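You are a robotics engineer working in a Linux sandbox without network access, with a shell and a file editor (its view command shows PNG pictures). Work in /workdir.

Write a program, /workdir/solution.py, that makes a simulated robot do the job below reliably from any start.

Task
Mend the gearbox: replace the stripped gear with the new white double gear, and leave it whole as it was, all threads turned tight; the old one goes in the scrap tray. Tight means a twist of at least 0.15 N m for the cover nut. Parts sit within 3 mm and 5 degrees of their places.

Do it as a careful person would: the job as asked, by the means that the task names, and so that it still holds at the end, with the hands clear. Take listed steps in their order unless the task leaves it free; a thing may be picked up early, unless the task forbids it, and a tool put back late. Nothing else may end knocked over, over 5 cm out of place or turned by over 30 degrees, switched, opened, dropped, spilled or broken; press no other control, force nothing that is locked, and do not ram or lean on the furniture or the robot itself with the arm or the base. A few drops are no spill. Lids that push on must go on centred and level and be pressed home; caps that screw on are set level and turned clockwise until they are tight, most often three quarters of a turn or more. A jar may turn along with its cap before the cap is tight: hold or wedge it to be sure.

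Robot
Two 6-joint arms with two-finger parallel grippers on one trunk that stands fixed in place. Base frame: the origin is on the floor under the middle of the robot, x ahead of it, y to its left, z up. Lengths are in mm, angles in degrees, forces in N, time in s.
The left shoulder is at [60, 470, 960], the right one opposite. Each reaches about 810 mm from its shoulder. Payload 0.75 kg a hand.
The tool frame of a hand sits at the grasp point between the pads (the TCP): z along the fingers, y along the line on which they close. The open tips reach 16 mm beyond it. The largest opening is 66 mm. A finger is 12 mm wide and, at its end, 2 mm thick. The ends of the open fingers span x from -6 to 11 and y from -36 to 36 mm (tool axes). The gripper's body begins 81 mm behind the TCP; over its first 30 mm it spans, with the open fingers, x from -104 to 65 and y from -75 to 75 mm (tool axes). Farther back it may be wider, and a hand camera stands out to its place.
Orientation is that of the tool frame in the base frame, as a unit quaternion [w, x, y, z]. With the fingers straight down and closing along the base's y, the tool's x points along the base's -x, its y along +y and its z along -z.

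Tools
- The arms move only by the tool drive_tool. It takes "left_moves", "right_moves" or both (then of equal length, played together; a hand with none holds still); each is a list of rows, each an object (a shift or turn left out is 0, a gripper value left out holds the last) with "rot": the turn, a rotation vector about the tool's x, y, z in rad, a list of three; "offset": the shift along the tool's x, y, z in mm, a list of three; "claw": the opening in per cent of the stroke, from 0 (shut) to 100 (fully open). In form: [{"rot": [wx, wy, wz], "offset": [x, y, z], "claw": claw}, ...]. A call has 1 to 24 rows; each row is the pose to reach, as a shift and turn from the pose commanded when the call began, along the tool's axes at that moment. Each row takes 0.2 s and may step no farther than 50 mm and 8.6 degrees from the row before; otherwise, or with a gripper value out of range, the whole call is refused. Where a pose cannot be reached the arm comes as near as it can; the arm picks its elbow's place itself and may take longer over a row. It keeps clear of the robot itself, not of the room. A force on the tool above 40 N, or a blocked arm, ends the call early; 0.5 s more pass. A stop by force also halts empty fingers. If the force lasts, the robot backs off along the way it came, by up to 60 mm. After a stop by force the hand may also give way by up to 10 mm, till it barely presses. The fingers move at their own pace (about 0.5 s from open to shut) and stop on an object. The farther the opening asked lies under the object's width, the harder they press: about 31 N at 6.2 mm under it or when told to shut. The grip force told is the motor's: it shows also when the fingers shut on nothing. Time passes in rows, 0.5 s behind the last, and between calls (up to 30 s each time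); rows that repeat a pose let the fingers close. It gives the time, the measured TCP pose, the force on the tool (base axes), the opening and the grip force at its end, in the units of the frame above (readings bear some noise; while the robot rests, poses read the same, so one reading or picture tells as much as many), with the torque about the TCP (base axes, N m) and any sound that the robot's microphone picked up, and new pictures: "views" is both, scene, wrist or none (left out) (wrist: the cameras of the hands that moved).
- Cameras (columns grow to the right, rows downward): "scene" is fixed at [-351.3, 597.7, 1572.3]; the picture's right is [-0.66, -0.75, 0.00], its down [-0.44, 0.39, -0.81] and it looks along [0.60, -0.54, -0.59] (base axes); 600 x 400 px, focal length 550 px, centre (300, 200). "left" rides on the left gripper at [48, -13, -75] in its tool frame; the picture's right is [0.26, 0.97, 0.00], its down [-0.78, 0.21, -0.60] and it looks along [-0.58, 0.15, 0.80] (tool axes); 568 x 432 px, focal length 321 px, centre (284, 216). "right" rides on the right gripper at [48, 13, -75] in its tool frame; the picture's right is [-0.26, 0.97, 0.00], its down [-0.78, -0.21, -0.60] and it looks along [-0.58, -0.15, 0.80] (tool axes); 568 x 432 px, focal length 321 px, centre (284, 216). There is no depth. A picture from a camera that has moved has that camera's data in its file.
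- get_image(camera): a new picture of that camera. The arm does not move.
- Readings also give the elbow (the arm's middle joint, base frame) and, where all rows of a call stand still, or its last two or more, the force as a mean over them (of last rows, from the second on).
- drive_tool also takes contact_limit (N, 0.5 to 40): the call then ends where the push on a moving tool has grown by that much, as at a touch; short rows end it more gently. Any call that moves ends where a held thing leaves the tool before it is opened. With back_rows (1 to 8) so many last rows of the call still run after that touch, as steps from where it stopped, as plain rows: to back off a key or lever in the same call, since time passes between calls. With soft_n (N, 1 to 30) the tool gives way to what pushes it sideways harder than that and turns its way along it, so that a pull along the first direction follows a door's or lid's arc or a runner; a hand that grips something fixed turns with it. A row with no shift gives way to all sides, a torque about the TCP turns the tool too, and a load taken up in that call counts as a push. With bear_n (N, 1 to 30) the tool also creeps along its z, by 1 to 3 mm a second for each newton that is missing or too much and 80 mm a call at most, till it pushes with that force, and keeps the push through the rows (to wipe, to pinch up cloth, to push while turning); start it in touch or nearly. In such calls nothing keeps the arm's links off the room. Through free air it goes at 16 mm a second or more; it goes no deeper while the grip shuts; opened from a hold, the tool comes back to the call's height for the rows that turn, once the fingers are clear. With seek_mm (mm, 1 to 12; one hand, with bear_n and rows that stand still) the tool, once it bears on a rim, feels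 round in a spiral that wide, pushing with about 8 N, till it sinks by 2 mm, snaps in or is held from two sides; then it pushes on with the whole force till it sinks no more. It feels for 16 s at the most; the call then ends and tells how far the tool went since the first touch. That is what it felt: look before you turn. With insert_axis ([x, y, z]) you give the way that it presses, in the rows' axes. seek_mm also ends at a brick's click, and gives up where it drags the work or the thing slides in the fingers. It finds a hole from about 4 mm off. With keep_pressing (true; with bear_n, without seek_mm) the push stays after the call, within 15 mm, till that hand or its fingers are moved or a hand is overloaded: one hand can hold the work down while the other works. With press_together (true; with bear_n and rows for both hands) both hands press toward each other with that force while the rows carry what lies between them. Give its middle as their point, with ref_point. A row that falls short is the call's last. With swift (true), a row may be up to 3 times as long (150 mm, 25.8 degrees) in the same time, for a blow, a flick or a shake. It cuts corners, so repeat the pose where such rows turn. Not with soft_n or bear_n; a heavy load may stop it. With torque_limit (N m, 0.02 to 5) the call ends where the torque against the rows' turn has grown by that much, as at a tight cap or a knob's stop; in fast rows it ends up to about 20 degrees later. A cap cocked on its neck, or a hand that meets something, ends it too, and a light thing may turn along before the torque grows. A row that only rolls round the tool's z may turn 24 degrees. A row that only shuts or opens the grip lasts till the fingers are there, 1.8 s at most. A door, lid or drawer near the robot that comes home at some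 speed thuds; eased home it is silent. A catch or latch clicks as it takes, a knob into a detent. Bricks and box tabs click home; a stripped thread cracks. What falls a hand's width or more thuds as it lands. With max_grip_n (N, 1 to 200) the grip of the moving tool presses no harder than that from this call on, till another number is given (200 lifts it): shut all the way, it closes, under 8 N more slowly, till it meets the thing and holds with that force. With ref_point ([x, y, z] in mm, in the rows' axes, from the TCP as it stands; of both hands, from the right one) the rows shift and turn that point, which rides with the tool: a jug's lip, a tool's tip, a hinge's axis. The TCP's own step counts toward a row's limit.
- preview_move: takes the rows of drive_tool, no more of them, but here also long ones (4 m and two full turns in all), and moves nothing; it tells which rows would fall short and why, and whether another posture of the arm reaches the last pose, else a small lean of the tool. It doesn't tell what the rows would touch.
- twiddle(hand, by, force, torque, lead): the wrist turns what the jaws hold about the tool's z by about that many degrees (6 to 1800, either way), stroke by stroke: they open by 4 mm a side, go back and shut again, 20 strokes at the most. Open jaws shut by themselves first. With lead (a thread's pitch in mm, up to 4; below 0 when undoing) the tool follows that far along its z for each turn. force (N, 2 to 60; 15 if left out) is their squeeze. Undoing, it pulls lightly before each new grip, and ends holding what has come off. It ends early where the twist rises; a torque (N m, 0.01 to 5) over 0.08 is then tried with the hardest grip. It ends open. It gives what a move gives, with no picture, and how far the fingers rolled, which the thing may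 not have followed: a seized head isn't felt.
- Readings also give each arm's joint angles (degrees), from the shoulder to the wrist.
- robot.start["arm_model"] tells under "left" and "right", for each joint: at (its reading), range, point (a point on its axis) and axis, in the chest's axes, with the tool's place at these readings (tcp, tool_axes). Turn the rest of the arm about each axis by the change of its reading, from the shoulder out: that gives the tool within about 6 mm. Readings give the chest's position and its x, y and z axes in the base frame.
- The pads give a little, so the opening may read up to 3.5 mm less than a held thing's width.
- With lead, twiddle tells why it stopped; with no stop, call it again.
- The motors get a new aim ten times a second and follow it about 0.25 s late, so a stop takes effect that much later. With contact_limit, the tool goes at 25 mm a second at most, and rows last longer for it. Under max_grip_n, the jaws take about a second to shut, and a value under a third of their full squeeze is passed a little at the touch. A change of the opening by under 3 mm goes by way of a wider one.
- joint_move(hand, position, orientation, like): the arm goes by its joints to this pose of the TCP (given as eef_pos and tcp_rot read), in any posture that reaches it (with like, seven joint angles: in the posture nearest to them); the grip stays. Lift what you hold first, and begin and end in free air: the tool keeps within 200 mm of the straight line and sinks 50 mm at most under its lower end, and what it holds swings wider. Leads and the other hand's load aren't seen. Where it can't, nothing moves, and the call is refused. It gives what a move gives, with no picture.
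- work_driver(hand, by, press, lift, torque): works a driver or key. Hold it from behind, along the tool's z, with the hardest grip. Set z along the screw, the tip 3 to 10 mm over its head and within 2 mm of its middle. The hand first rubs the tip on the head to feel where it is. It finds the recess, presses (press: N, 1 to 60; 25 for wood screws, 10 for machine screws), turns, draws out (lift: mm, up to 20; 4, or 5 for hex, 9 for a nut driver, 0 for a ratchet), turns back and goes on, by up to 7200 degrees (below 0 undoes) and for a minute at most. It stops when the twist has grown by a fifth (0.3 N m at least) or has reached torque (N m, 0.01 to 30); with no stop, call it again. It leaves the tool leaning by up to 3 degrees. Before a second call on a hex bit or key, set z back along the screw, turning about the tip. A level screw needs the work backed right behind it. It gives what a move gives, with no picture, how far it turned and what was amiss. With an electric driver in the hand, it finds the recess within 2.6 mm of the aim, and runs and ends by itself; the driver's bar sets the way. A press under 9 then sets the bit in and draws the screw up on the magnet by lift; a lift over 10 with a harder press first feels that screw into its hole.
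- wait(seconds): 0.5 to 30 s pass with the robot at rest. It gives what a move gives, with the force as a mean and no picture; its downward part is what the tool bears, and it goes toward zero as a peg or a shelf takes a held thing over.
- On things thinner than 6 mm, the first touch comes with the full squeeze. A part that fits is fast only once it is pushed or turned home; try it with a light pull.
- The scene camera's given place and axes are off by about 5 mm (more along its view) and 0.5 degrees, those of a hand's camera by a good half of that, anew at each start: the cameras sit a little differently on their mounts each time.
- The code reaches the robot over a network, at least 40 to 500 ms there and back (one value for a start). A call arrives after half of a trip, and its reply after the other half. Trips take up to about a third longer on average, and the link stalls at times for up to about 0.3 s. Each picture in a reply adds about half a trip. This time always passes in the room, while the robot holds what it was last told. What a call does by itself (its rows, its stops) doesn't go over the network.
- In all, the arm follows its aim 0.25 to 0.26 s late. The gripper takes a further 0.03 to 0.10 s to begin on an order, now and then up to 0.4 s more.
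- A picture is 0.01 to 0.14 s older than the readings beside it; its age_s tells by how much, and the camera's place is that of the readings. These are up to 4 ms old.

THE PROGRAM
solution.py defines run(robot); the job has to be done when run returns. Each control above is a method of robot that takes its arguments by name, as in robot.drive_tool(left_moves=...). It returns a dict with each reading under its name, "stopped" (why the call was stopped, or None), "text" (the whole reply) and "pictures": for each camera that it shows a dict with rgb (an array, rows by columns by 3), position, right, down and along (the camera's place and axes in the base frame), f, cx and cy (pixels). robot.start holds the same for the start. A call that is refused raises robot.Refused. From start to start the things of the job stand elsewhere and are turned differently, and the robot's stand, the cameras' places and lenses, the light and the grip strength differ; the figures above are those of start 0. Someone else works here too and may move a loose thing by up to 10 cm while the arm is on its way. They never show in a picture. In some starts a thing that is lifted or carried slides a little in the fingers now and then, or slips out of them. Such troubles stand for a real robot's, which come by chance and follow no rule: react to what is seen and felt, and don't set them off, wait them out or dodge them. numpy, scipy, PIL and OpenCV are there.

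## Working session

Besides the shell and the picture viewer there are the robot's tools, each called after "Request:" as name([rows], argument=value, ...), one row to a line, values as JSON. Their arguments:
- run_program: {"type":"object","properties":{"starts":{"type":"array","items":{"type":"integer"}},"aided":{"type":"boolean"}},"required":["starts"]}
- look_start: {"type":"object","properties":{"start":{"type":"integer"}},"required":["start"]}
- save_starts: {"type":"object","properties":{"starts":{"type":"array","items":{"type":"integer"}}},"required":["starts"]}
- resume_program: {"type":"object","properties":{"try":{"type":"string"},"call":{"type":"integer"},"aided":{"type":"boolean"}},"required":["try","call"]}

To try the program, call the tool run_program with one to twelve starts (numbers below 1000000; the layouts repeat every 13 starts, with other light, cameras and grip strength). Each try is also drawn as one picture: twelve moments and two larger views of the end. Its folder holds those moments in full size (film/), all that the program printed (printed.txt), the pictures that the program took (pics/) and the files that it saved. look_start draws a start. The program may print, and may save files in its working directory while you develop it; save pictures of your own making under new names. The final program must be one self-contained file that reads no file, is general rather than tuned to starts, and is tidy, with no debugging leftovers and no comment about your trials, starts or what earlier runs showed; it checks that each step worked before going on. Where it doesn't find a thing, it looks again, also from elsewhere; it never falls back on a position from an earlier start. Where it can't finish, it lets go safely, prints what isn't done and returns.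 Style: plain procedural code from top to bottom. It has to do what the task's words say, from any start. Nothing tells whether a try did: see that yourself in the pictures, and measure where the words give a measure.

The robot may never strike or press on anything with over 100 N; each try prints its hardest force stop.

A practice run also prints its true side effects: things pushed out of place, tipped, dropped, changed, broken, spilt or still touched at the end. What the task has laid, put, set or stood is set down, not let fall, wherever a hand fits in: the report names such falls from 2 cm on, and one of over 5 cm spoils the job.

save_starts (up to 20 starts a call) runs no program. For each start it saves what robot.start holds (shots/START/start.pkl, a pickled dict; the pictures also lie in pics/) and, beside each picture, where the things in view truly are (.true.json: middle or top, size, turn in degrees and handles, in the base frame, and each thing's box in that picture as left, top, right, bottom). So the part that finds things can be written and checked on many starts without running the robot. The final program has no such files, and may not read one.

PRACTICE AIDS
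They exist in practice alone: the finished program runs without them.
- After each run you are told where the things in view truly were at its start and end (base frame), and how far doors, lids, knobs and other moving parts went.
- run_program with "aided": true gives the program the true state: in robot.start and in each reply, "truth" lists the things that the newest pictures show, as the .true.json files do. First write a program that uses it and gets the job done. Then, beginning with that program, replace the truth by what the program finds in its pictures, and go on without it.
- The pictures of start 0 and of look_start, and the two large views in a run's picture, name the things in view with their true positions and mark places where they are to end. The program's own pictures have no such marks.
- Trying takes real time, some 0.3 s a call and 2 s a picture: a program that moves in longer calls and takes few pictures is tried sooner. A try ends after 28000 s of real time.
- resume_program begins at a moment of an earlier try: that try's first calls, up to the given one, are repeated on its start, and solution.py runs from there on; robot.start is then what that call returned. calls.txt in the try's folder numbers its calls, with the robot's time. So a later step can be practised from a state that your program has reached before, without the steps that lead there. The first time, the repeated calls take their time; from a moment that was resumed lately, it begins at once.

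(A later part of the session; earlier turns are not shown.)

```bash
cd /workdir; wc -l dev/*.py; cat dev/mk.sh; cat dev/core.py dev/models.py
```

```text
   11 dev/an1.py
   15 dev/an2.py
   13 dev/an3.py
   39 dev/an4.py
   30 dev/an5.py
   17 dev/an6.py
   27 dev/an7.py
   28 dev/ba.py
  229 dev/core.py
   15 dev/crop.py
   16 dev/crp.py
   13 dev/draw.py
   28 dev/ex1.py
   30 dev/ex2.py
   26 dev/ex3.py
   16 dev/ex4.py
   34 dev/ex5.py
   27 dev/ex6.py
   23 dev/ex7.py
  110 dev/ex8.py
  118 dev/find.py
  408 dev/job.py
   24 dev/kin.py
    7 dev/lab.py
   39 dev/lib0.py
   17 dev/logs.py
  103 dev/mock.py
   83 dev/models.py
   13 dev/mont.py
  188 dev/motion.py
   73 dev/motion0.py
  157 dev/see.py
   58 dev/trace.py
 2035 total
#!/bin/sh
cd /workdir; cat dev/core.py dev/models.py dev/find.py dev/motion.py dev/see.py dev/job.py "$@" > solution.py; python -m py_compile solution.py && echo built; python -m pyflakes solution.py 2>/dev/null
import cv2
import numpy as np
from scipy.ndimage import gaussian_filter, gaussian_filter1d, map_coordinates
from scipy.spatial.transform import Rotation

TABLE = 720.0
DOWN = np.diag([-1.0, 1.0, -1.0])
STATE = {}


# ---------------------------------------------------------------- geometry

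def turn(vector):
    return Rotation.from_rotvec(vector).as_matrix()


def turn_vector(R):
    return Rotation.from_matrix(R).as_rotvec()


def frame(p=(0, 0, 0), R=np.eye(3)):
    T = np.eye(4)
    T[:3, :3], T[:3, 3] = R, p
    return T


def shift(x=0.0, y=0.0, z=0.0):
    return frame((x, y, z))


def spin(degrees):
    return frame(R=turn([0, 0, np.radians(degrees)]))


def inv(T):
    return np.linalg.inv(T)


def apply(T, points):
    return np.asarray(points, float) @ T[:3, :3].T + T[:3, 3]


def step(x):
    return frame(x[:3], turn(x[3:]))


def unstep(T):
    return np.r_[T[:3, 3], turn_vector(T[:3, :3])]


def heading(T):
    return np.degrees(np.arctan2(T[1, 0], T[0, 0]))


def wrap(degrees, period=360.0):
    return (degrees + period / 2) % period - period / 2


def apart(A, B):
    return np.hypot(*(A[:2, 3] - B[:2, 3]))


def about(point, R):
    return frame(point) @ frame(R=R) @ inv(frame(point))


def upright(T, z):
    return shift(T[0, 3], T[1, 3], z) @ spin(heading(T))


def read_pose(reply, hand):
    w, x, y, z = reply[hand + "_tcp_rot"]
    return frame(reply[hand + "_eef_pos"], Rotation.from_quat([x, y, z, w]).as_matrix())


# ---------------------------------------------------------------- pictures

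def make_view(picture):
    axes = np.array([picture["right"], picture["down"], picture["along"]]).T
    rgb = np.asarray(picture["rgb"], float)
    smooth = gaussian_filter(rgb, (0.6, 0.6, 0))
    return {"pose": frame(picture["position"], Rotation.from_matrix(axes).as_matrix()),
            "f": picture["f"], "centre": np.array([picture["cx"], picture["cy"]]) - 0.5, "rgb": smooth,
            "light": np.log(smooth.mean(2) + 25),
            "red": 2.5 * (smooth[..., 0] - smooth[..., 2]) / (smooth[..., 0] + smooth[..., 2] + 40),
            "free": np.ones(rgb.shape[:2], np.uint8)}


def project(view, points):
    c = apply(inv(view["pose"]), points)
    return c[..., :2] / np.maximum(c[..., 2:], 1.0) * view["f"] + view["centre"]


def sample(image, pixels, outside=0.0):
    return map_coordinates(image, [pixels[..., 1], pixels[..., 0]], order=1, cval=outside, output=float)


def finger_points(width, side):
    shape = np.array([[9, 0, 16], [-1.4, 0, 16], [8.3, 2.2, 16], [-1.4, 2, 16], [17, 0, -40], [-18, 0, -40],
                      [20, 25, -40], [-18, 25, -40], [20, 0, -58], [-26, 0, -58], [22, 34, -58], [-26, 34, -58.0]])
    return (shape + [0, width / 2, 0]) * [1, side, 1]


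def hide(view, points, margin=3):
    hull = cv2.convexHull(np.clip(project(view, points), -3000, 3000).astype(np.int32))
    cv2.fillConvexPoly(view["free"], hull, 0)
    cv2.polylines(view["free"], [hull], True, 0, 2 * margin)


# ---------------------------------------------------------------- edge models
# An edge point is a row: place (3), direction (3; the body lies to its left seen from above), how much
# lighter and how much redder the outside is expected to be (0, 0: any contrast).

DARK, BRIGHT, GREY, ANY = (1, 0), (-1, 0), (0, 1), (0, 0)


def edges(points, directions, look):
    points = np.asarray(points, float)
    return np.c_[points, np.broadcast_to(directions, points.shape), np.tile(look, (len(points), 1))]


def line(a, b, look, spacing=3.0):
    a, b = np.array(a, float), np.array(b, float)
    length = np.linalg.norm(b - a)
    count = max(2, int(length / spacing))
    return edges(a + np.outer((np.arange(count) + 0.5) / count, b - a), (b - a) / length, look)


def circle(x, y, z, radius, look, count=24, first=0.0, span=2 * np.pi):
    a = first + span * (np.arange(count) + 0.5) / count
    out = np.c_[np.cos(a), np.sin(a), 0 * a]
    return edges(out * radius + [x, y, z], np.cross([0, 0, 1], out), look)


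def rectangle(half_x, half_y, z, corner, look):
    x, y = half_x - corner, half_y - corner
    return np.vstack([line((half_x, -y, z), (half_x, y, z), look), line((x, half_y, z), (-x, half_y, z), look),
                      line((-half_x, y, z), (-half_x, -y, z), look), line((-x, -half_y, z), (x, -half_y, z), look)])


def cylinder(eye, x, y, radius, bottom, top, outline, rim, count=12):
    """The outline of an upright cylinder as seen from the eye, and the near rim of its top."""
    toward = np.arctan2(eye[1] - y, eye[0] - x)
    half = np.arccos(min(1.0, radius / np.hypot(eye[0] - x, eye[1] - y)))
    parts = [circle(x, y, top, radius, outline, count, toward + half, 2 * np.pi - 2 * half)]
    if half > 0.5:
        parts += [circle(x, y, top, radius, rim, count, toward - half, 2 * half),
                  circle(x, y, bottom, radius, outline, count, toward - half, 2 * half)]
        for side, (a, b) in ((1, (bottom, top)), (-1, (top, bottom))):
            u, v = x + radius * np.cos(toward + side * half), y + radius * np.sin(toward + side * half)
            parts.append(line((u, v, a), (u, v, b), outline))
    return np.vstack(parts)


def unhidden(model, eye, solids):
    """Drops the edge points that lie behind one of the upright cylinders (x, y, radius, bottom, top)."""
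    P = model[:, :3]
    keep = np.ones(len(P), bool)
    for x, y, radius, bottom, top in solids:
        for z in np.linspace(bottom, top, int((top - bottom) / 2) + 2):
            hit = P[:, :2] + (eye[:2] - P[:, :2]) * ((z - P[:, 2]) / (eye[2] - P[:, 2]))[:, None]
            keep &= (P[:, 2] > z - 0.5) | (np.hypot(hit[:, 0] - x, hit[:, 1] - y) > radius)
    return model[keep]


def edge_profiles(view, T, model, reach):
    """Edge strength across each visible edge point, and how the point moves across with the body's pose."""
    P = model[:, :3]
    at = project(view, apply(T, P))
    along = project(view, apply(T, P + 0.5 * model[:, 3:6])) - at
    length = np.linalg.norm(along, axis=1)
    seen = (sample(view["free"], at) > 0.9) & (length > 0.3 * np.median(length))
    model, P, at, along = model[seen], P[seen], at[seen], along[seen] / length[seen, None]
    across = np.c_[-along[:, 1], along[:, 0]]
    offsets = np.arange(-reach, reach + 0.01, 0.5)
    spots = at[:, None] + np.arange(-reach - 1, reach + 1.01, 0.5)[:, None] * across[:, None]
    rise = []
    for name in ("light", "red"):
        value = sum(sample(view[name], spots + k * along[:, None]) for k in (-1, 0, 1)) / 3
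        rise.append(value[:, 4:] - value[:, :-4])
    free = sample(view["free"], spots) > 0.9
    look = model[:, 6:8]
    strength = np.where(look.any(1)[:, None], look[:, :1] * rise[0] + look[:, 1:] * rise[1], np.hypot(*rise))
    strength = np.maximum(strength, 0) * (free[:, 4:] & free[:, :-4])
    size = [0.1] * 3 + [0.001] * 3
    slopes = [((project(view, apply(T @ step(np.eye(6)[k] * size[k]), P)) - at) * across).sum(1) / size[k]
              for k in range(6)]
    return offsets, strength, np.array(slopes).T, model


def fit(view, T, build, spread):
    """Fits an edge model to a picture. build(eye) gives the model; spread is the doubt about T in the body's axes
    (mm and degrees). Returns the pose, the share of the visible points that lie on an edge, and their number."""
    sigma = np.r_[spread[:3], np.radians(spread[3:])]
    guess = T
    scale = view["f"] / np.linalg.norm(T[:3, 3] - view["pose"][:3, 3])
    reach = int(np.clip(2.5 * scale * max(spread[:2]) + 4, 6, 45))
    offsets, strength, slopes, model = edge_profiles(view, T, build(apply(inv(T), view["pose"][:3, 3])), reach)
    if len(slopes) < 12:
        return T, 0.0, 0
    gain = gaussian_filter1d(strength / (strength + 0.08), 1.5, axis=1)
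    gain -= gain.mean(1, keepdims=True)
    random = np.random.default_rng(0)
    tries = random.normal(size=(3000, 6)) * sigma
    for _ in range(7):
        index = np.clip(np.rint(2 * (tries @ slopes.T + reach)).astype(int), 0, len(offsets) - 1)
        score = gain[np.arange(len(slopes)), index].sum(1) - 0.5 * ((tries / sigma) ** 2).sum(1)
        best = tries[np.argsort(-score)[:40]]
        mixed = best[random.integers(40, size=(3, 1000))]
        tries = np.vstack([best, mixed[0] + 0.5 * (mixed[1] - mixed[2])])
    T = T @ step(best[0])
    for tolerance in (2.5, 1.8, 1.2, 1.0):
        offsets, strength, slopes, model = edge_profiles(view, T, build(apply(inv(T), view["pose"][:3, 3])), 5)
        if len(slopes) < 12:
            return guess, 0.0, 0
        inner = strength[:, 1:-1]
        peaks = (inner >= strength[:, :-2]) & (inner > strength[:, 2:])
        bend = np.minimum(strength[:, :-2] - 2 * inner + strength[:, 2:], -1e-9)
        places = offsets[1:-1] + 0.25 * np.clip((strength[:, :-2] - strength[:, 2:]) / bend, -2, 2)
        worth = peaks * inner ** 2 / (inner ** 2 + 0.05 ** 2)
        x, before = np.zeros(6), unstep(inv(guess) @ T)
        for _ in range(5):
            weight = worth * np.exp(-0.5 * ((places - (slopes @ x)[:, None]) / tolerance) ** 2)
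            pick = np.arange(len(slopes)), weight.argmax(1)
            weighted = slopes.T * weight[pick] / 0.8 ** 2
            x = np.linalg.solve(weighted @ slopes + np.diag(sigma ** -2.0), weighted @ places[pick] - before / sigma ** 2)
        T = T @ step(x)
    STATE["last_fit"] = (model, weight[pick], np.linalg.inv(weighted @ slopes + np.diag(sigma ** -2.0)))
    return T, float(weight[pick].mean()), len(slopes)


# ---------------------------------------------------------------- the parts
# Gearbox frame: origin in the middle of the plate's top, x toward the blue gear's end, z up.
# Loose parts have their origin in the middle of their underside.

PLATE = TABLE + 45.0
STUD_X, MIDDLE_X, BLUE_X, PINION_X = 76.0, -6.0, 32.0, -44.0
COVER_TOP, HUB_TOP, SHAFT_TOP, STUD_TOP = 44.5, 35.6, 42.0, 53.0
SEATS = {"left nut": (-STUD_X, COVER_TOP), "right nut": (STUD_X, COVER_TOP), "cover": (0.0, COVER_TOP - 8),
         "blue gear": (BLUE_X, 11.6), "stripped gear": (MIDDLE_X, 0.6), "white gear": (MIDDLE_X, 0.6)}
HEIGHTS = {"nut": 14.1, "cover": 8.0, "blue gear": 24.0, "stripped gear": 35.0, "white gear": 35.0, "tray": 28.0}


def kind(name):
    return "nut" if name.endswith("nut") else name


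def nut_edges(eye, x=0.0, z=0.0):
    return np.vstack([cylinder(eye, x, 0, 10.45, z + 3.9, z + 14.1, DARK, BRIGHT, 16),
                      circle(x, 0, z + 14.1, 3.1, DARK, 10)])


def gear_edges(eye, height):
    tooth = np.array([[25.2, -1.55, 10], [27.0, -0.95, 10], [27.9, 0, 10], [27.0, 0.95, 10], [25.2, 1.55, 10]])
    ways = np.array([[0.98, 0.2, 0], [0.9, 0.43, 0], [0, 1, 0], [-0.9, 0.43, 0], [-0.98, 0.2, 0]])
    wheel = np.vstack([edges(apply(spin(a), tooth), apply(spin(a), ways), ANY) for a in np.arange(26) * 360 / 26])
    solids = [(0, 0, 9.5, 10, height)] + [(0, 0, 13.5, 10, 22)] * (height > 30)
    return np.vstack([unhidden(wheel, eye, solids), circle(0, 0, height, 8.9, ANY, 36),
                      circle(0, 0, height, 3.3, DARK, 20)])


def cover_edges(eye, z=0.0):
    outline = rectangle(88, 22, z + 8, 8, ANY)
    near = ((eye - outline[:, :3]) * np.cross(outline[:, 3:6], [0, 0, 1])).sum(1) > 0
    outline[near, 2] = z
    holes = [circle(x, 0, z + 8, 3.4, ANY, 12) for x in (-STUD_X, MIDDLE_X, BLUE_X, STUD_X)]
    return np.vstack([outline] + holes)


def box_edges(eye):
    fitted = STATE["fitted"]
    model = [rectangle(88.2, 36.1, 0, 4, GREY)]
    solids = [(PINION_X, 0, 14, 1, 13)]
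    for name in ("left nut", "right nut"):
        x = SEATS[name][0]
        solids.append((x, 0, 5.5, 0, 36))
        if name in fitted:
            z = COVER_TOP + STATE["slack"][name]
            model.append(nut_edges(eye, x, z))
            solids.append((x, 0, 9.9, z + 4.5, z + 13.5))
        else:
            model.append(pin_edges(eye, x, COVER_TOP if "cover" in fitted else 38, STUD_TOP - 1.5))
    if "cover" in fitted:
        model.append(rectangle(88, 22, COVER_TOP, 8, ANY))
    for x, names in ((MIDDLE_X, {"stripped gear", "white gear"}), (BLUE_X, {"blue gear"})):
        if names & fitted:
            z = SEATS[min(names)][1]
            model.append(circle(x, 0, HUB_TOP, 8.9, ANY))
            solids.append((x, 0, 28, z, z + 10))
        if "cover" not in fitted:
            model.append(pin_edges(eye, x, HUB_TOP if names & fitted else 14, SHAFT_TOP - 1.2))
    return unhidden(np.vstack(model), eye, solids)


def pin_edges(eye, x, bottom, top):
    return cylinder(eye, x, 0, 3.0, bottom, top, ANY, ANY, 6)


def part_edges(name, eye):
    if name == "gearbox":
        return box_edges(eye)
    if name == "tray":
        return rectangle(50, 60, 28, 8, (0, -1))
    if name == "cover":
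        return cover_edges(eye)
    return nut_edges(eye) if kind(name) == "nut" else gear_edges(eye, HEIGHTS[name])


def finger_edges(width):
    corners = np.array([[11.66, 8.75, 0], [8.31, 2.23, 16], [9, 0, 16], [-1.4, 0, 16], [-6, 0, 0]]) + [0, width / 2, 0]
    return np.vstack([line(*(corners * [1, side, 1])[[a, b][::side]], DARK, 1.0)
                      for side in (1, -1) for a, b in ((0, 1), (2, 3), (3, 4))])
```

```bash
cd /workdir; cat dev/find.py dev/motion.py
```

```text
# ---------------------------------------------------------------- finding things in a picture

def ramp(value, low, high):
    return np.clip((value - low) / (high - low), 0, 1)


def colour_map(view, colour):
    """How much each pixel has that colour, from 0 to 1."""
    logs = np.log(view["rgb"] + 12)
    warm, yellow, light = logs[..., 0] - logs[..., 1], logs[..., 1] - logs[..., 2], logs.mean(2)
    wood = ramp(warm, 0.16, 0.24) * ramp(warm, 0.68, 0.58) * ramp(warm - yellow, -0.02, 0.05)
    light = light - np.average(light, weights=wood + 1e-6)
    return {"wood": wood, "grey": ramp(warm, 0.22, 0.08), "pale": ramp(warm, 0.4, 0.1),
            "white": ramp(warm, 0.22, 0.08) * ramp(light, -0.1, 0.3), "dark": ramp(light, -0.15, -0.6),
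            "red": ramp(warm, 0.45, 0.7) * ramp(yellow, 0.45, 0.3), "blue": ramp(warm + yellow, 0.0, -0.3),
            "brass": ramp(yellow - warm, 0.0, 0.15)}[colour]


def from_above(view, image, xs, ys, z):
    """The image as it falls on the level z, and where that is in view."""
    pixels = project(view, np.dstack([*np.meshgrid(xs, ys, indexing="ij"), np.full((len(xs), len(ys)), z)]))
    return sample(image, pixels), sample(view["free"], pixels) > 0.9


def ring(x, radius, count):
    return circle(x, 0, 0, radius, ANY, count)[:, :2]


def grid(us, vs):
    return np.array([(u, v) for u in us for v in vs], float)


def template(name):
    """The colours of a thing as (colour, height, weight, points), and the turns at which to try them."""
    if name == "gearbox":
        us = np.linspace(-80, 80, 9)
        around = np.vstack([grid(us, (-46, 46)), grid((-98, 98), (-24, 0, 24))])
        patches = [("grey", PLATE, 1.0, grid(us, (-29, 29))), ("grey", PLATE, -0.7, around)]
        for part in STATE["fitted"] & {"left nut", "right nut"}:
            patches.append(("dark", PLATE + 56, 0.3, ring(SEATS[part][0], 6, 4)))
        if "blue gear" in STATE["fitted"]:
            patches.append(("blue", PLATE + 22, 0.5, ring(BLUE_X, 18, 8)))
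        if "cover" not in STATE["fitted"]:
            patches.append(("dark", PLATE + 10, 0.15, ring(PINION_X, 8, 4)))
        return patches, np.arange(-180, 180, 6)
    if name == "tray":
        around = np.vstack([grid((-64, 64), (-40, 0, 40)), grid((-30, 0, 30), (-74, 74))])
        inside = grid((-40, -14, 14, 40), (-50, -17, 17, 50))
        return [("red", TABLE + 20, 1.0, inside), ("red", TABLE + 20, -0.8, around)], np.arange(-90, 90, 10)
    if name == "cover":
        us = np.linspace(-81, 81, 10)
        around = np.vstack([grid(us, (-29, 29)), grid((-95, 95), (-14, -5, 5, 14))])
        inside = np.vstack([grid(us, (-15, 15)), grid((-81, 81), (-12, -4, 4, 12))])
        return [("pale", TABLE + 4, 1.0, inside), ("pale", TABLE + 4, -1.0, around)], np.arange(-90, 90, 5)
    if kind(name) == "nut":
        return [("dark", TABLE + 9, 1.0, ring(0, 6, 8)), ("dark", TABLE + 9, -1.0, ring(0, 21, 12))], [0]
    colour = {"white gear": "white", "blue gear": "blue", "stripped gear": "brass"}[name]
    return [(colour, TABLE + 10, 1.0, ring(0, 20, 16)), (colour, TABLE + 8, -1.0, ring(0, 35, 20))], [0]


def candidates(view, name, centre, within, count):
    """The places near the centre that have the thing's colours, best first, as (score, pose)."""
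    cell, border = (3.0, 40) if within > 200 else (2.0, 56)
    half = int(within / cell)
    xs, ys = (c + cell * np.arange(-half - border, half + border + 1) for c in centre[:2])
    patches, yaws = template(name)
    scores = np.zeros((len(yaws), 2 * half + 1, 2 * half + 1), np.float32)
    for colour, z, weight, points in patches:
        value, seen = from_above(view, colour_map(view, colour), xs, ys, z)
        layer = (gaussian_filter((value - 0.5) * seen, 2.0 / cell) * weight / len(points)).astype(np.float32)
        for score, yaw in zip(scores, yaws):
            for i, j in np.rint(points @ spin(yaw)[:2, :2].T / cell).astype(int) + border:
                score += layer[i:i + 2 * half + 1, j:j + 2 * half + 1]
    best, found = scores.max(0), []
    for _ in range(count):
        i, j = np.unravel_index(best.argmax(), best.shape)
        place = shift(xs[i + border], ys[j + border], PLATE if name == "gearbox" else TABLE)
        found.append((float(best[i, j]), place @ spin(yaws[scores[:, i, j].argmax()])))
        cv2.circle(best, (int(j), int(i)), int(20 / cell), -9.0, -1)
    return found


def hide_part(view, name, T):
    """Masks what a held part hides. The clear cover only disturbs the view along its rim and at its holes."""
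    height = HEIGHTS[kind(name)]
    if name == "cover":
        for us, vs in (((-88, 88), (22,)), ((-88, 88), (-22,)), ((88,), (-22, 22)), ((-88,), (-22, 22))):
            hide(view, apply(T, [(u, v, z) for u in us for v in vs for z in (0, height)]), 3)
        solids = [(x, 3.4, height) for x in (-STUD_X, MIDDLE_X, BLUE_X, STUD_X)]
    else:
        solids = [(0, 11, height)] if kind(name) == "nut" else [(0, 28, 10), (0, 10, height)]
    for x, radius, top in solids:
        hide(view, apply(T, np.vstack([circle(x, 0, z, radius, ANY)[:, :3] for z in (0, top)])), 3)


def fit_thing(view, name, T, spread):
    """The pose of a thing near T and how well it shows there, from 0 to 1."""
    turn_doubt = 7 if "gear" in name.split() else 0.1 if kind(name) == "nut" else spread[3]
    T, share, count = fit(view, T, lambda eye: part_edges(name, eye),
                          (spread[0], spread[0], spread[1], spread[2], spread[2], turn_doubt))
    return T, share * min(1.0, count / (30 if kind(name) == "nut" else 50))


def locate(view, name, centre, within, least=0.6):
    """Searches a picture for a thing. Returns (merit, pose), or None."""
    found = []
    for score, guess in candidates(view, name, centre, within, 4):
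        if score < (0.7 if name == "tray" else 0.15):
            continue
        if name in ("gearbox", "cover") and name in STATE["where"]:
            guess = guess @ spin(180 * (abs(wrap(heading(guess) - heading(STATE["where"][name]))) > 90))
        T, share = fit_thing(view, name, guess, (3, 4, 2, 3))
        twins = [P for other, P in STATE["where"].items() if other != name and kind(other) == kind(name)]
        if share > least and all(apart(T, P) > 15 for P in twins):
            found.append((score + share, T))
    return max(found, key=lambda item: item[0], default=None)


# ---------------------------------------------------------------- moving the arms
# Poses are given in a level world frame. Each arm keeps how its read pose differs from the true one (lean, rise)
# and how far it trails its command on the way down (lag).

HANDS = ("left", "right")
REACH = 586.0
HIGH = 915.0
STILL = np.zeros(6)


class Failed(Exception):
    pass


def set_up_arms(start):
    chest = frame(start["chest position"], np.array(start["chest axes"]).T)
    for hand in HANDS:
        read = read_pose(start, hand)
        view = make_view(start["pictures"][hand])
        fingers = fit(view, read, lambda eye: finger_edges(start[hand + "_width"]), (3, 3, 3, 0.1, 0.1, 0.1))[0]
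        STATE[hand] = {"aim": read, "lag": STILL, "lean": np.eye(3), "rise": 0.0, "holds": None, "grip": None,
                       "told mount": inv(read) @ view["pose"], "mount": inv(fingers) @ view["pose"],
                       "shoulder": apply(chest, start["arm_model"][hand]["point"][1])}


def corrected(hand, read):
    return frame(read[:3, 3] + [0, 0, STATE[hand]["rise"]], STATE[hand]["lean"] @ read[:3, :3])


def tool(hand):
    return corrected(hand, read_pose(STATE["reply"], hand))


def held_pose(hand):
    return tool(hand) @ STATE[hand]["grip"]


def width(hand):
    return STATE["reply"][hand + "_width"]


def roll(hand):
    return STATE["reply"][hand + "_joint angles"][6] * (1 if hand == "right" else -1)


def bearing(hand, P):
    out = P[:2, 3] - STATE[hand]["shoulder"][:2]
    return np.degrees(np.arctan2(out[1], out[0]))


def distance(hand, P):
    return apart(P, frame(STATE[hand]["shoulder"]))


def facing(T):
    """The direction in which a hand's camera looks, seen from above."""
    return np.degrees(np.arctan2(-T[0, 1], T[1, 1]))


def tool_pose(point, yaw, tilt=0.0, pad=(0, 0, 0)):
    """The pose that has the tool's point pad at the point, facing yaw, with the fingers leaning that way by tilt."""
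    return frame(point) @ spin(yaw) @ frame(R=turn([0, -np.radians(tilt), 0]) @ DOWN) @ inv(frame(pad))


def stretch(hand, T):
    return np.linalg.norm(apply(T, [0, 0, -200]) - STATE[hand]["shoulder"])


def raised(hand, T, z):
    """The pose at that height, drawn toward the shoulder as far as the arm's length demands."""
    T = shift(z=z - T[2, 3]) @ T
    back = frame(apply(spin(bearing(hand, T)), [-2, 0, 0]))
    while stretch(hand, T) > REACH + 12:
        T = back @ T
    return T


def sag(hand, T, depth):
    """The pose turned down about the shoulder. That joint is the softest, so this pushes without drifting sideways."""
    axis = apply(spin(bearing(hand, T)), [0, 1, 0])
    return about(STATE[hand]["shoulder"], turn(axis * depth / distance(hand, T))) @ T


def send(hand, rows, **options):
    """Plays rows of (step, claw) and tells why they ended early, if they did."""
    arm = STATE[hand]
    moves = [{"offset": x[:3].tolist(), "rot": x[3:].tolist(), **({} if claw is None else {"claw": claw})}
             for x, claw in rows]
    reply = STATE["reply"] = STATE["robot"].drive_tool(**{hand + "_moves": moves}, **options)
    why = reply["stopped"] or ("out of reach" if "out of reach" in reply["text"] else None)
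    anew = why or "now the measured one" in reply["text"]
    arm["aim"] = read_pose(reply, hand) if anew else arm["aim"] @ step(rows[-1][0])
    name = arm["holds"]
    if name and width(hand) < 12:
        STATE["where"][name], arm["holds"] = upright(held_pose(hand), TABLE), None
        raise Failed(f"the {name} slipped out of the hand")
    return why


def follow(hand, aims, claw=None, pace=35.0, turn_pace=8.0, rest=0, **options):
    path, a = [], STATE[hand]["aim"]
    for b in aims:
        x = unstep(inv(a) @ b)
        count = int(np.ceil(max(1, np.linalg.norm(x[:3]) / pace, np.degrees(np.linalg.norm(x[3:])) / turn_pace)))
        path += [a @ step(x * (k + 1) / count) for k in range(count)]
        a = b
    path += [a] * rest
    for k in range(0, len(path), 24):
        why = send(hand, [(unstep(inv(STATE[hand]["aim"]) @ T), claw) for T in path[k:k + 24]], **options)
        if why:
            return why
    return None


def move(hand, *goals, **options):
    """Goes through the goals, allowing for the lag. The last leg should lead down, so that the lag stays the same."""
    arm = STATE[hand]
    why = follow(hand, [frame(goal[:3, 3] - [0, 0, arm["rise"]] + arm["lag"][:3],
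                              turn(arm["lag"][3:]) @ arm["lean"].T @ goal[:3, :3]) for goal in goals], **options)
    if why:
        raise Failed(f"the {hand} arm could not go on: {why}")


def learn_lag(hand):
    aim, read = STATE[hand]["aim"], read_pose(STATE["reply"], hand)
    STATE[hand]["lag"] = np.r_[aim[:3, 3] - read[:3, 3], turn_vector(aim[:3, :3] @ read[:3, :3].T)]


def lower(hand, goal, claw=None):
    """Comes down to a goal nearby, from farther up if need be, so that the joints' friction acts the same way."""
    hop = [raised(hand, goal, goal[2, 3] + 38)] if tool(hand)[2, 3] < goal[2, 3] + 8 else []
    move(hand, *hop, goal, pace=15, claw=claw)
    learn_lag(hand)


def travel(hand, goal, claw=None):
    """Goes up, across and down to a goal in free air."""
    here = tool(hand)
    z = max(HIGH, goal[2, 3] + 30)
    first, last = raised(hand, here, max(z, here[2, 3])), raised(hand, goal, z)
    swing = wrap(facing(goal) - bearing(hand, goal)) + roll(hand) + bearing(hand, goal) - bearing(hand, here)
    way = [first, last]
    if abs(swing) > 140:
        middle = frame((first[:3, 3] + last[:3, 3]) / 2, (spin(swing / 2) @ first)[:3, :3])
        way.insert(1, raised(hand, middle, z))
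    if apart(here, goal) < 15 and abs(swing) < 140:
        way = [raised(hand, goal, goal[2, 3] + 35)]
    move(hand, *way, raised(hand, goal, goal[2, 3]), claw=claw)
    learn_lag(hand)


def lift(hand, height):
    """Draws straight up, slowly at first."""
    read = read_pose(STATE["reply"], hand)
    follow(hand, [sag(hand, read, -16), sag(hand, raised(hand, read, read[2, 3] + height), -18)], pace=8)


def relax(hand):
    """Commands the arm to where it is, so that it neither presses nor creeps."""
    follow(hand, [sag(hand, read_pose(STATE["reply"], hand), -2)])


def set_claw(hand, claw):
    send(hand, [(STILL, claw)])


def rolling(angle, claw, pace=23.9):
    count = max(1, int(np.ceil(abs(angle) / pace)))
    return [(np.r_[0, 0, 0, 0, 0, np.radians(angle) * (k + 1) / count], claw) for k in range(count)]


def downward(hand):
    return (-STATE[hand]["aim"][2, :3]).tolist()


def rest_pose(hand):
    return tool_pose(STATE[hand]["shoulder"] * [1, 0.85, 1] + [210, 0, 40], 0)


def retire(hand):
    if np.linalg.norm(tool(hand)[:3, 3] - rest_pose(hand)[:3, 3]) > 40:
        travel(hand, rest_pose(hand))


def make_room_for(hand):
    retire("left" if hand == "right" else "right")
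```

```bash
cd /workdir; cat dev/see.py
```

```text
# ---------------------------------------------------------------- keeping track of things

NEAR, FAR = (2.5, 1.5, 1.0, 1.5), (5, 3, 2, 3)


def place_view(hand, view):
    view["tool"] = corrected(hand, view["read"])
    view["pose"] = view["tool"] @ STATE[hand]["mount"]
    return view


def look(hand):
    """A picture from a hand with the fingers and what they hold masked. It also shows how that sits in the hand."""
    arm = STATE[hand]
    view = make_view(STATE["robot"].get_image(camera=hand)["pictures"][hand])
    view["read"] = view["pose"] @ inv(arm["told mount"])
    place_view(hand, view)
    for side in (1, -1):
        hide(view, apply(view["tool"], finger_points(width(hand), side)))
    name = arm["holds"]
    if name:
        for spread in ((1.5, 0.7, 0.4 if kind(name) == "nut" else 1.0, 0.7), (3, 3, 4, 2)):
            T, share = fit_thing(view, name, view["tool"] @ arm["grip"], spread)
            if share > 0.6:
                arm["grip"] = inv(view["tool"]) @ T
                break
        hide_part(view, name, view["tool"] @ arm["grip"])
    return view


def look_at_scene():
    return make_view(STATE["robot"].get_image(camera="scene")["pictures"]["scene"])


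def record(name, T, hand=None, view=None):
    """Notes where a thing is. The gearbox stands level at a known height, which also tells the arm's own error."""
    if name == "gearbox" and hand:
        lean = turn(np.cross(T[:3, 2], [0, 0, 1]))
        T = about(view["tool"][:3, 3], lean) @ T
        STATE[hand]["lean"] = lean @ STATE[hand]["lean"]
        STATE[hand]["rise"] += PLATE - T[2, 3]
        place_view(hand, view)
    STATE["where"][name] = upright(T, PLATE if name == "gearbox" else T[2, 3] if hand else TABLE)


def sight(hand, name, spread=NEAR):
    """Looks at a thing that should be in view and tells whether it was."""
    view, known = look(hand), STATE["where"][name]
    least = 0.4 if STATE[hand]["holds"] == "cover" else 0.55
    T, share = fit_thing(view, name, known, spread)
    if share < least + 0.15:
        found = locate(view, name, known[:3, 3], 120, max(least, share + 0.05))
        T, share = (found[1], 1.0) if found else (T, share)
    if share > least:
        record(name, T, hand, view)
    return share > least


def viewpoint(hand, P, far):
    for tilt in range(0, 41, 5):
        T = tool_pose(P[:3, 3], bearing(hand, P), tilt, (48 - 0.25 * far, 0, 0.97 * far - 75))
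        if stretch(hand, T) < REACH - 20:
            break
    return T


def search(hand, name):
    """Looks for a thing that is not where it was, from above that place and from around it."""
    last = STATE["where"][name]
    for x, y in ((0, 0), (-70, 0), (90, 0), (0, 140), (0, -140)):
        travel(hand, viewpoint(hand, shift(x, y) @ last, 340), None if STATE[hand]["holds"] else 100)
        view = look(hand)
        found = locate(view, name, last[:3, 3], 190)
        if found:
            return record(name, found[1], hand, view)
        found = kind(name) != "nut" and locate(look_at_scene(), name, last[:3, 3], 190)
        if found:
            return record(name, found[1])
    raise Failed(f"the {name} is nowhere to be seen")


def expect(hand, name, spread=NEAR):
    """Like sight, but a thing that has gone elsewhere is searched for and the step has to begin anew."""
    known = STATE["where"][name]
    if not sight(hand, name, spread):
        lift(hand, 30)
        search(hand, name)
        raise Failed(f"the {name} was not where it had been")
    if apart(known, STATE["where"][name]) > (45 if spread == FAR else 8):
        raise Failed(f"the {name} has moved")


def survey():
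    """Finds the gearbox, the new gear and the tray, and keeps the pictures as a map of the table."""
    for x, y in ((280, 200), (380, 120), (300, 330)):
        views = []
        for hand in sorted(HANDS, key=lambda h: tool(h)[1, 3] * np.sign(STATE[h]["shoulder"][1])):
            side = np.sign(STATE[hand]["shoulder"][1])
            for tilt in (20, 0):
                move(hand, tool_pose([x, side * y, 1040], 0, tilt), claw=100)
                views.append((hand, look(hand)))
            retire(hand)
        views.append((None, look_at_scene()))
        STATE["views"] += views
        for name in ("gearbox", "white gear", "tray"):
            found = [(locate(place_view(hand, view) if hand else view, name, (450, 0), 420), hand, view)
                     for hand, view in views]
            found = sorted((item for item in found if item[0]), key=lambda item: item[0][0])
            best = {hand: (T, view) for (_, T), hand, view in found if apart(T, found[-1][0][1]) < 60}
            for hand in sorted(best, key=lambda h: h is None):
                record(name, best[hand][0], hand, best[hand][1])
        missing = {"gearbox", "white gear", "tray"} - set(STATE["where"])
        if not missing:
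            return
    raise Failed("could not find the " + " and the ".join(sorted(missing)))


# ---------------------------------------------------------------- room on the table

MAP_X, MAP_Y, CELL = np.arange(120.0, 700, 4), np.arange(-640.0, 640, 4), 4.0


def footprint(name):
    half = {"gearbox": (88, 36), "tray": (50, 60), "cover": (88, 22)}.get(name)
    if half:
        return grid(np.linspace(-half[0], half[0], 9), np.linspace(-half[1], half[1], 3))
    return ring(0, 11 if kind(name) == "nut" else 28, 12)


def cells(P, points):
    return np.rint((points @ P[:2, :2].T + P[:2, 3] - [MAP_X[0], MAP_Y[0]]) / CELL).astype(np.int32)


def bare_wood(hands):
    bare = np.zeros((len(MAP_X), len(MAP_Y)), np.uint8)
    for hand, view in STATE["views"]:
        if hand is None or hand in hands:
            view = place_view(hand, view) if hand else view
            wood, seen = from_above(view, colour_map(view, "wood"), MAP_X, MAP_Y, TABLE)
            bare |= cv2.erode(((wood > 0.4) & seen).astype(np.uint8), np.ones((3, 3), np.uint8))
    return cv2.morphologyEx(bare, cv2.MORPH_CLOSE, np.ones((2, 2), np.uint8))


def clearance(free, ignored):
    """For each cell, the distance to the nearest one that is not free or lies under a known thing."""
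    free = free.copy()
    for name, P in list(STATE["where"].items()) + STATE["blocked"]:
        if name != ignored:
            cv2.fillConvexPoly(free, cv2.convexHull(cells(P, footprint(name))[:, ::-1].copy()), 0)
    return CELL * cv2.distanceTransform(np.pad(free, 1), cv2.DIST_L2, 5)[1:-1, 1:-1]


def room_at(room, P, points):
    i, j = np.clip(cells(P, points), 0, np.array(room.shape) - 1).T
    return room[i, j].min()
```

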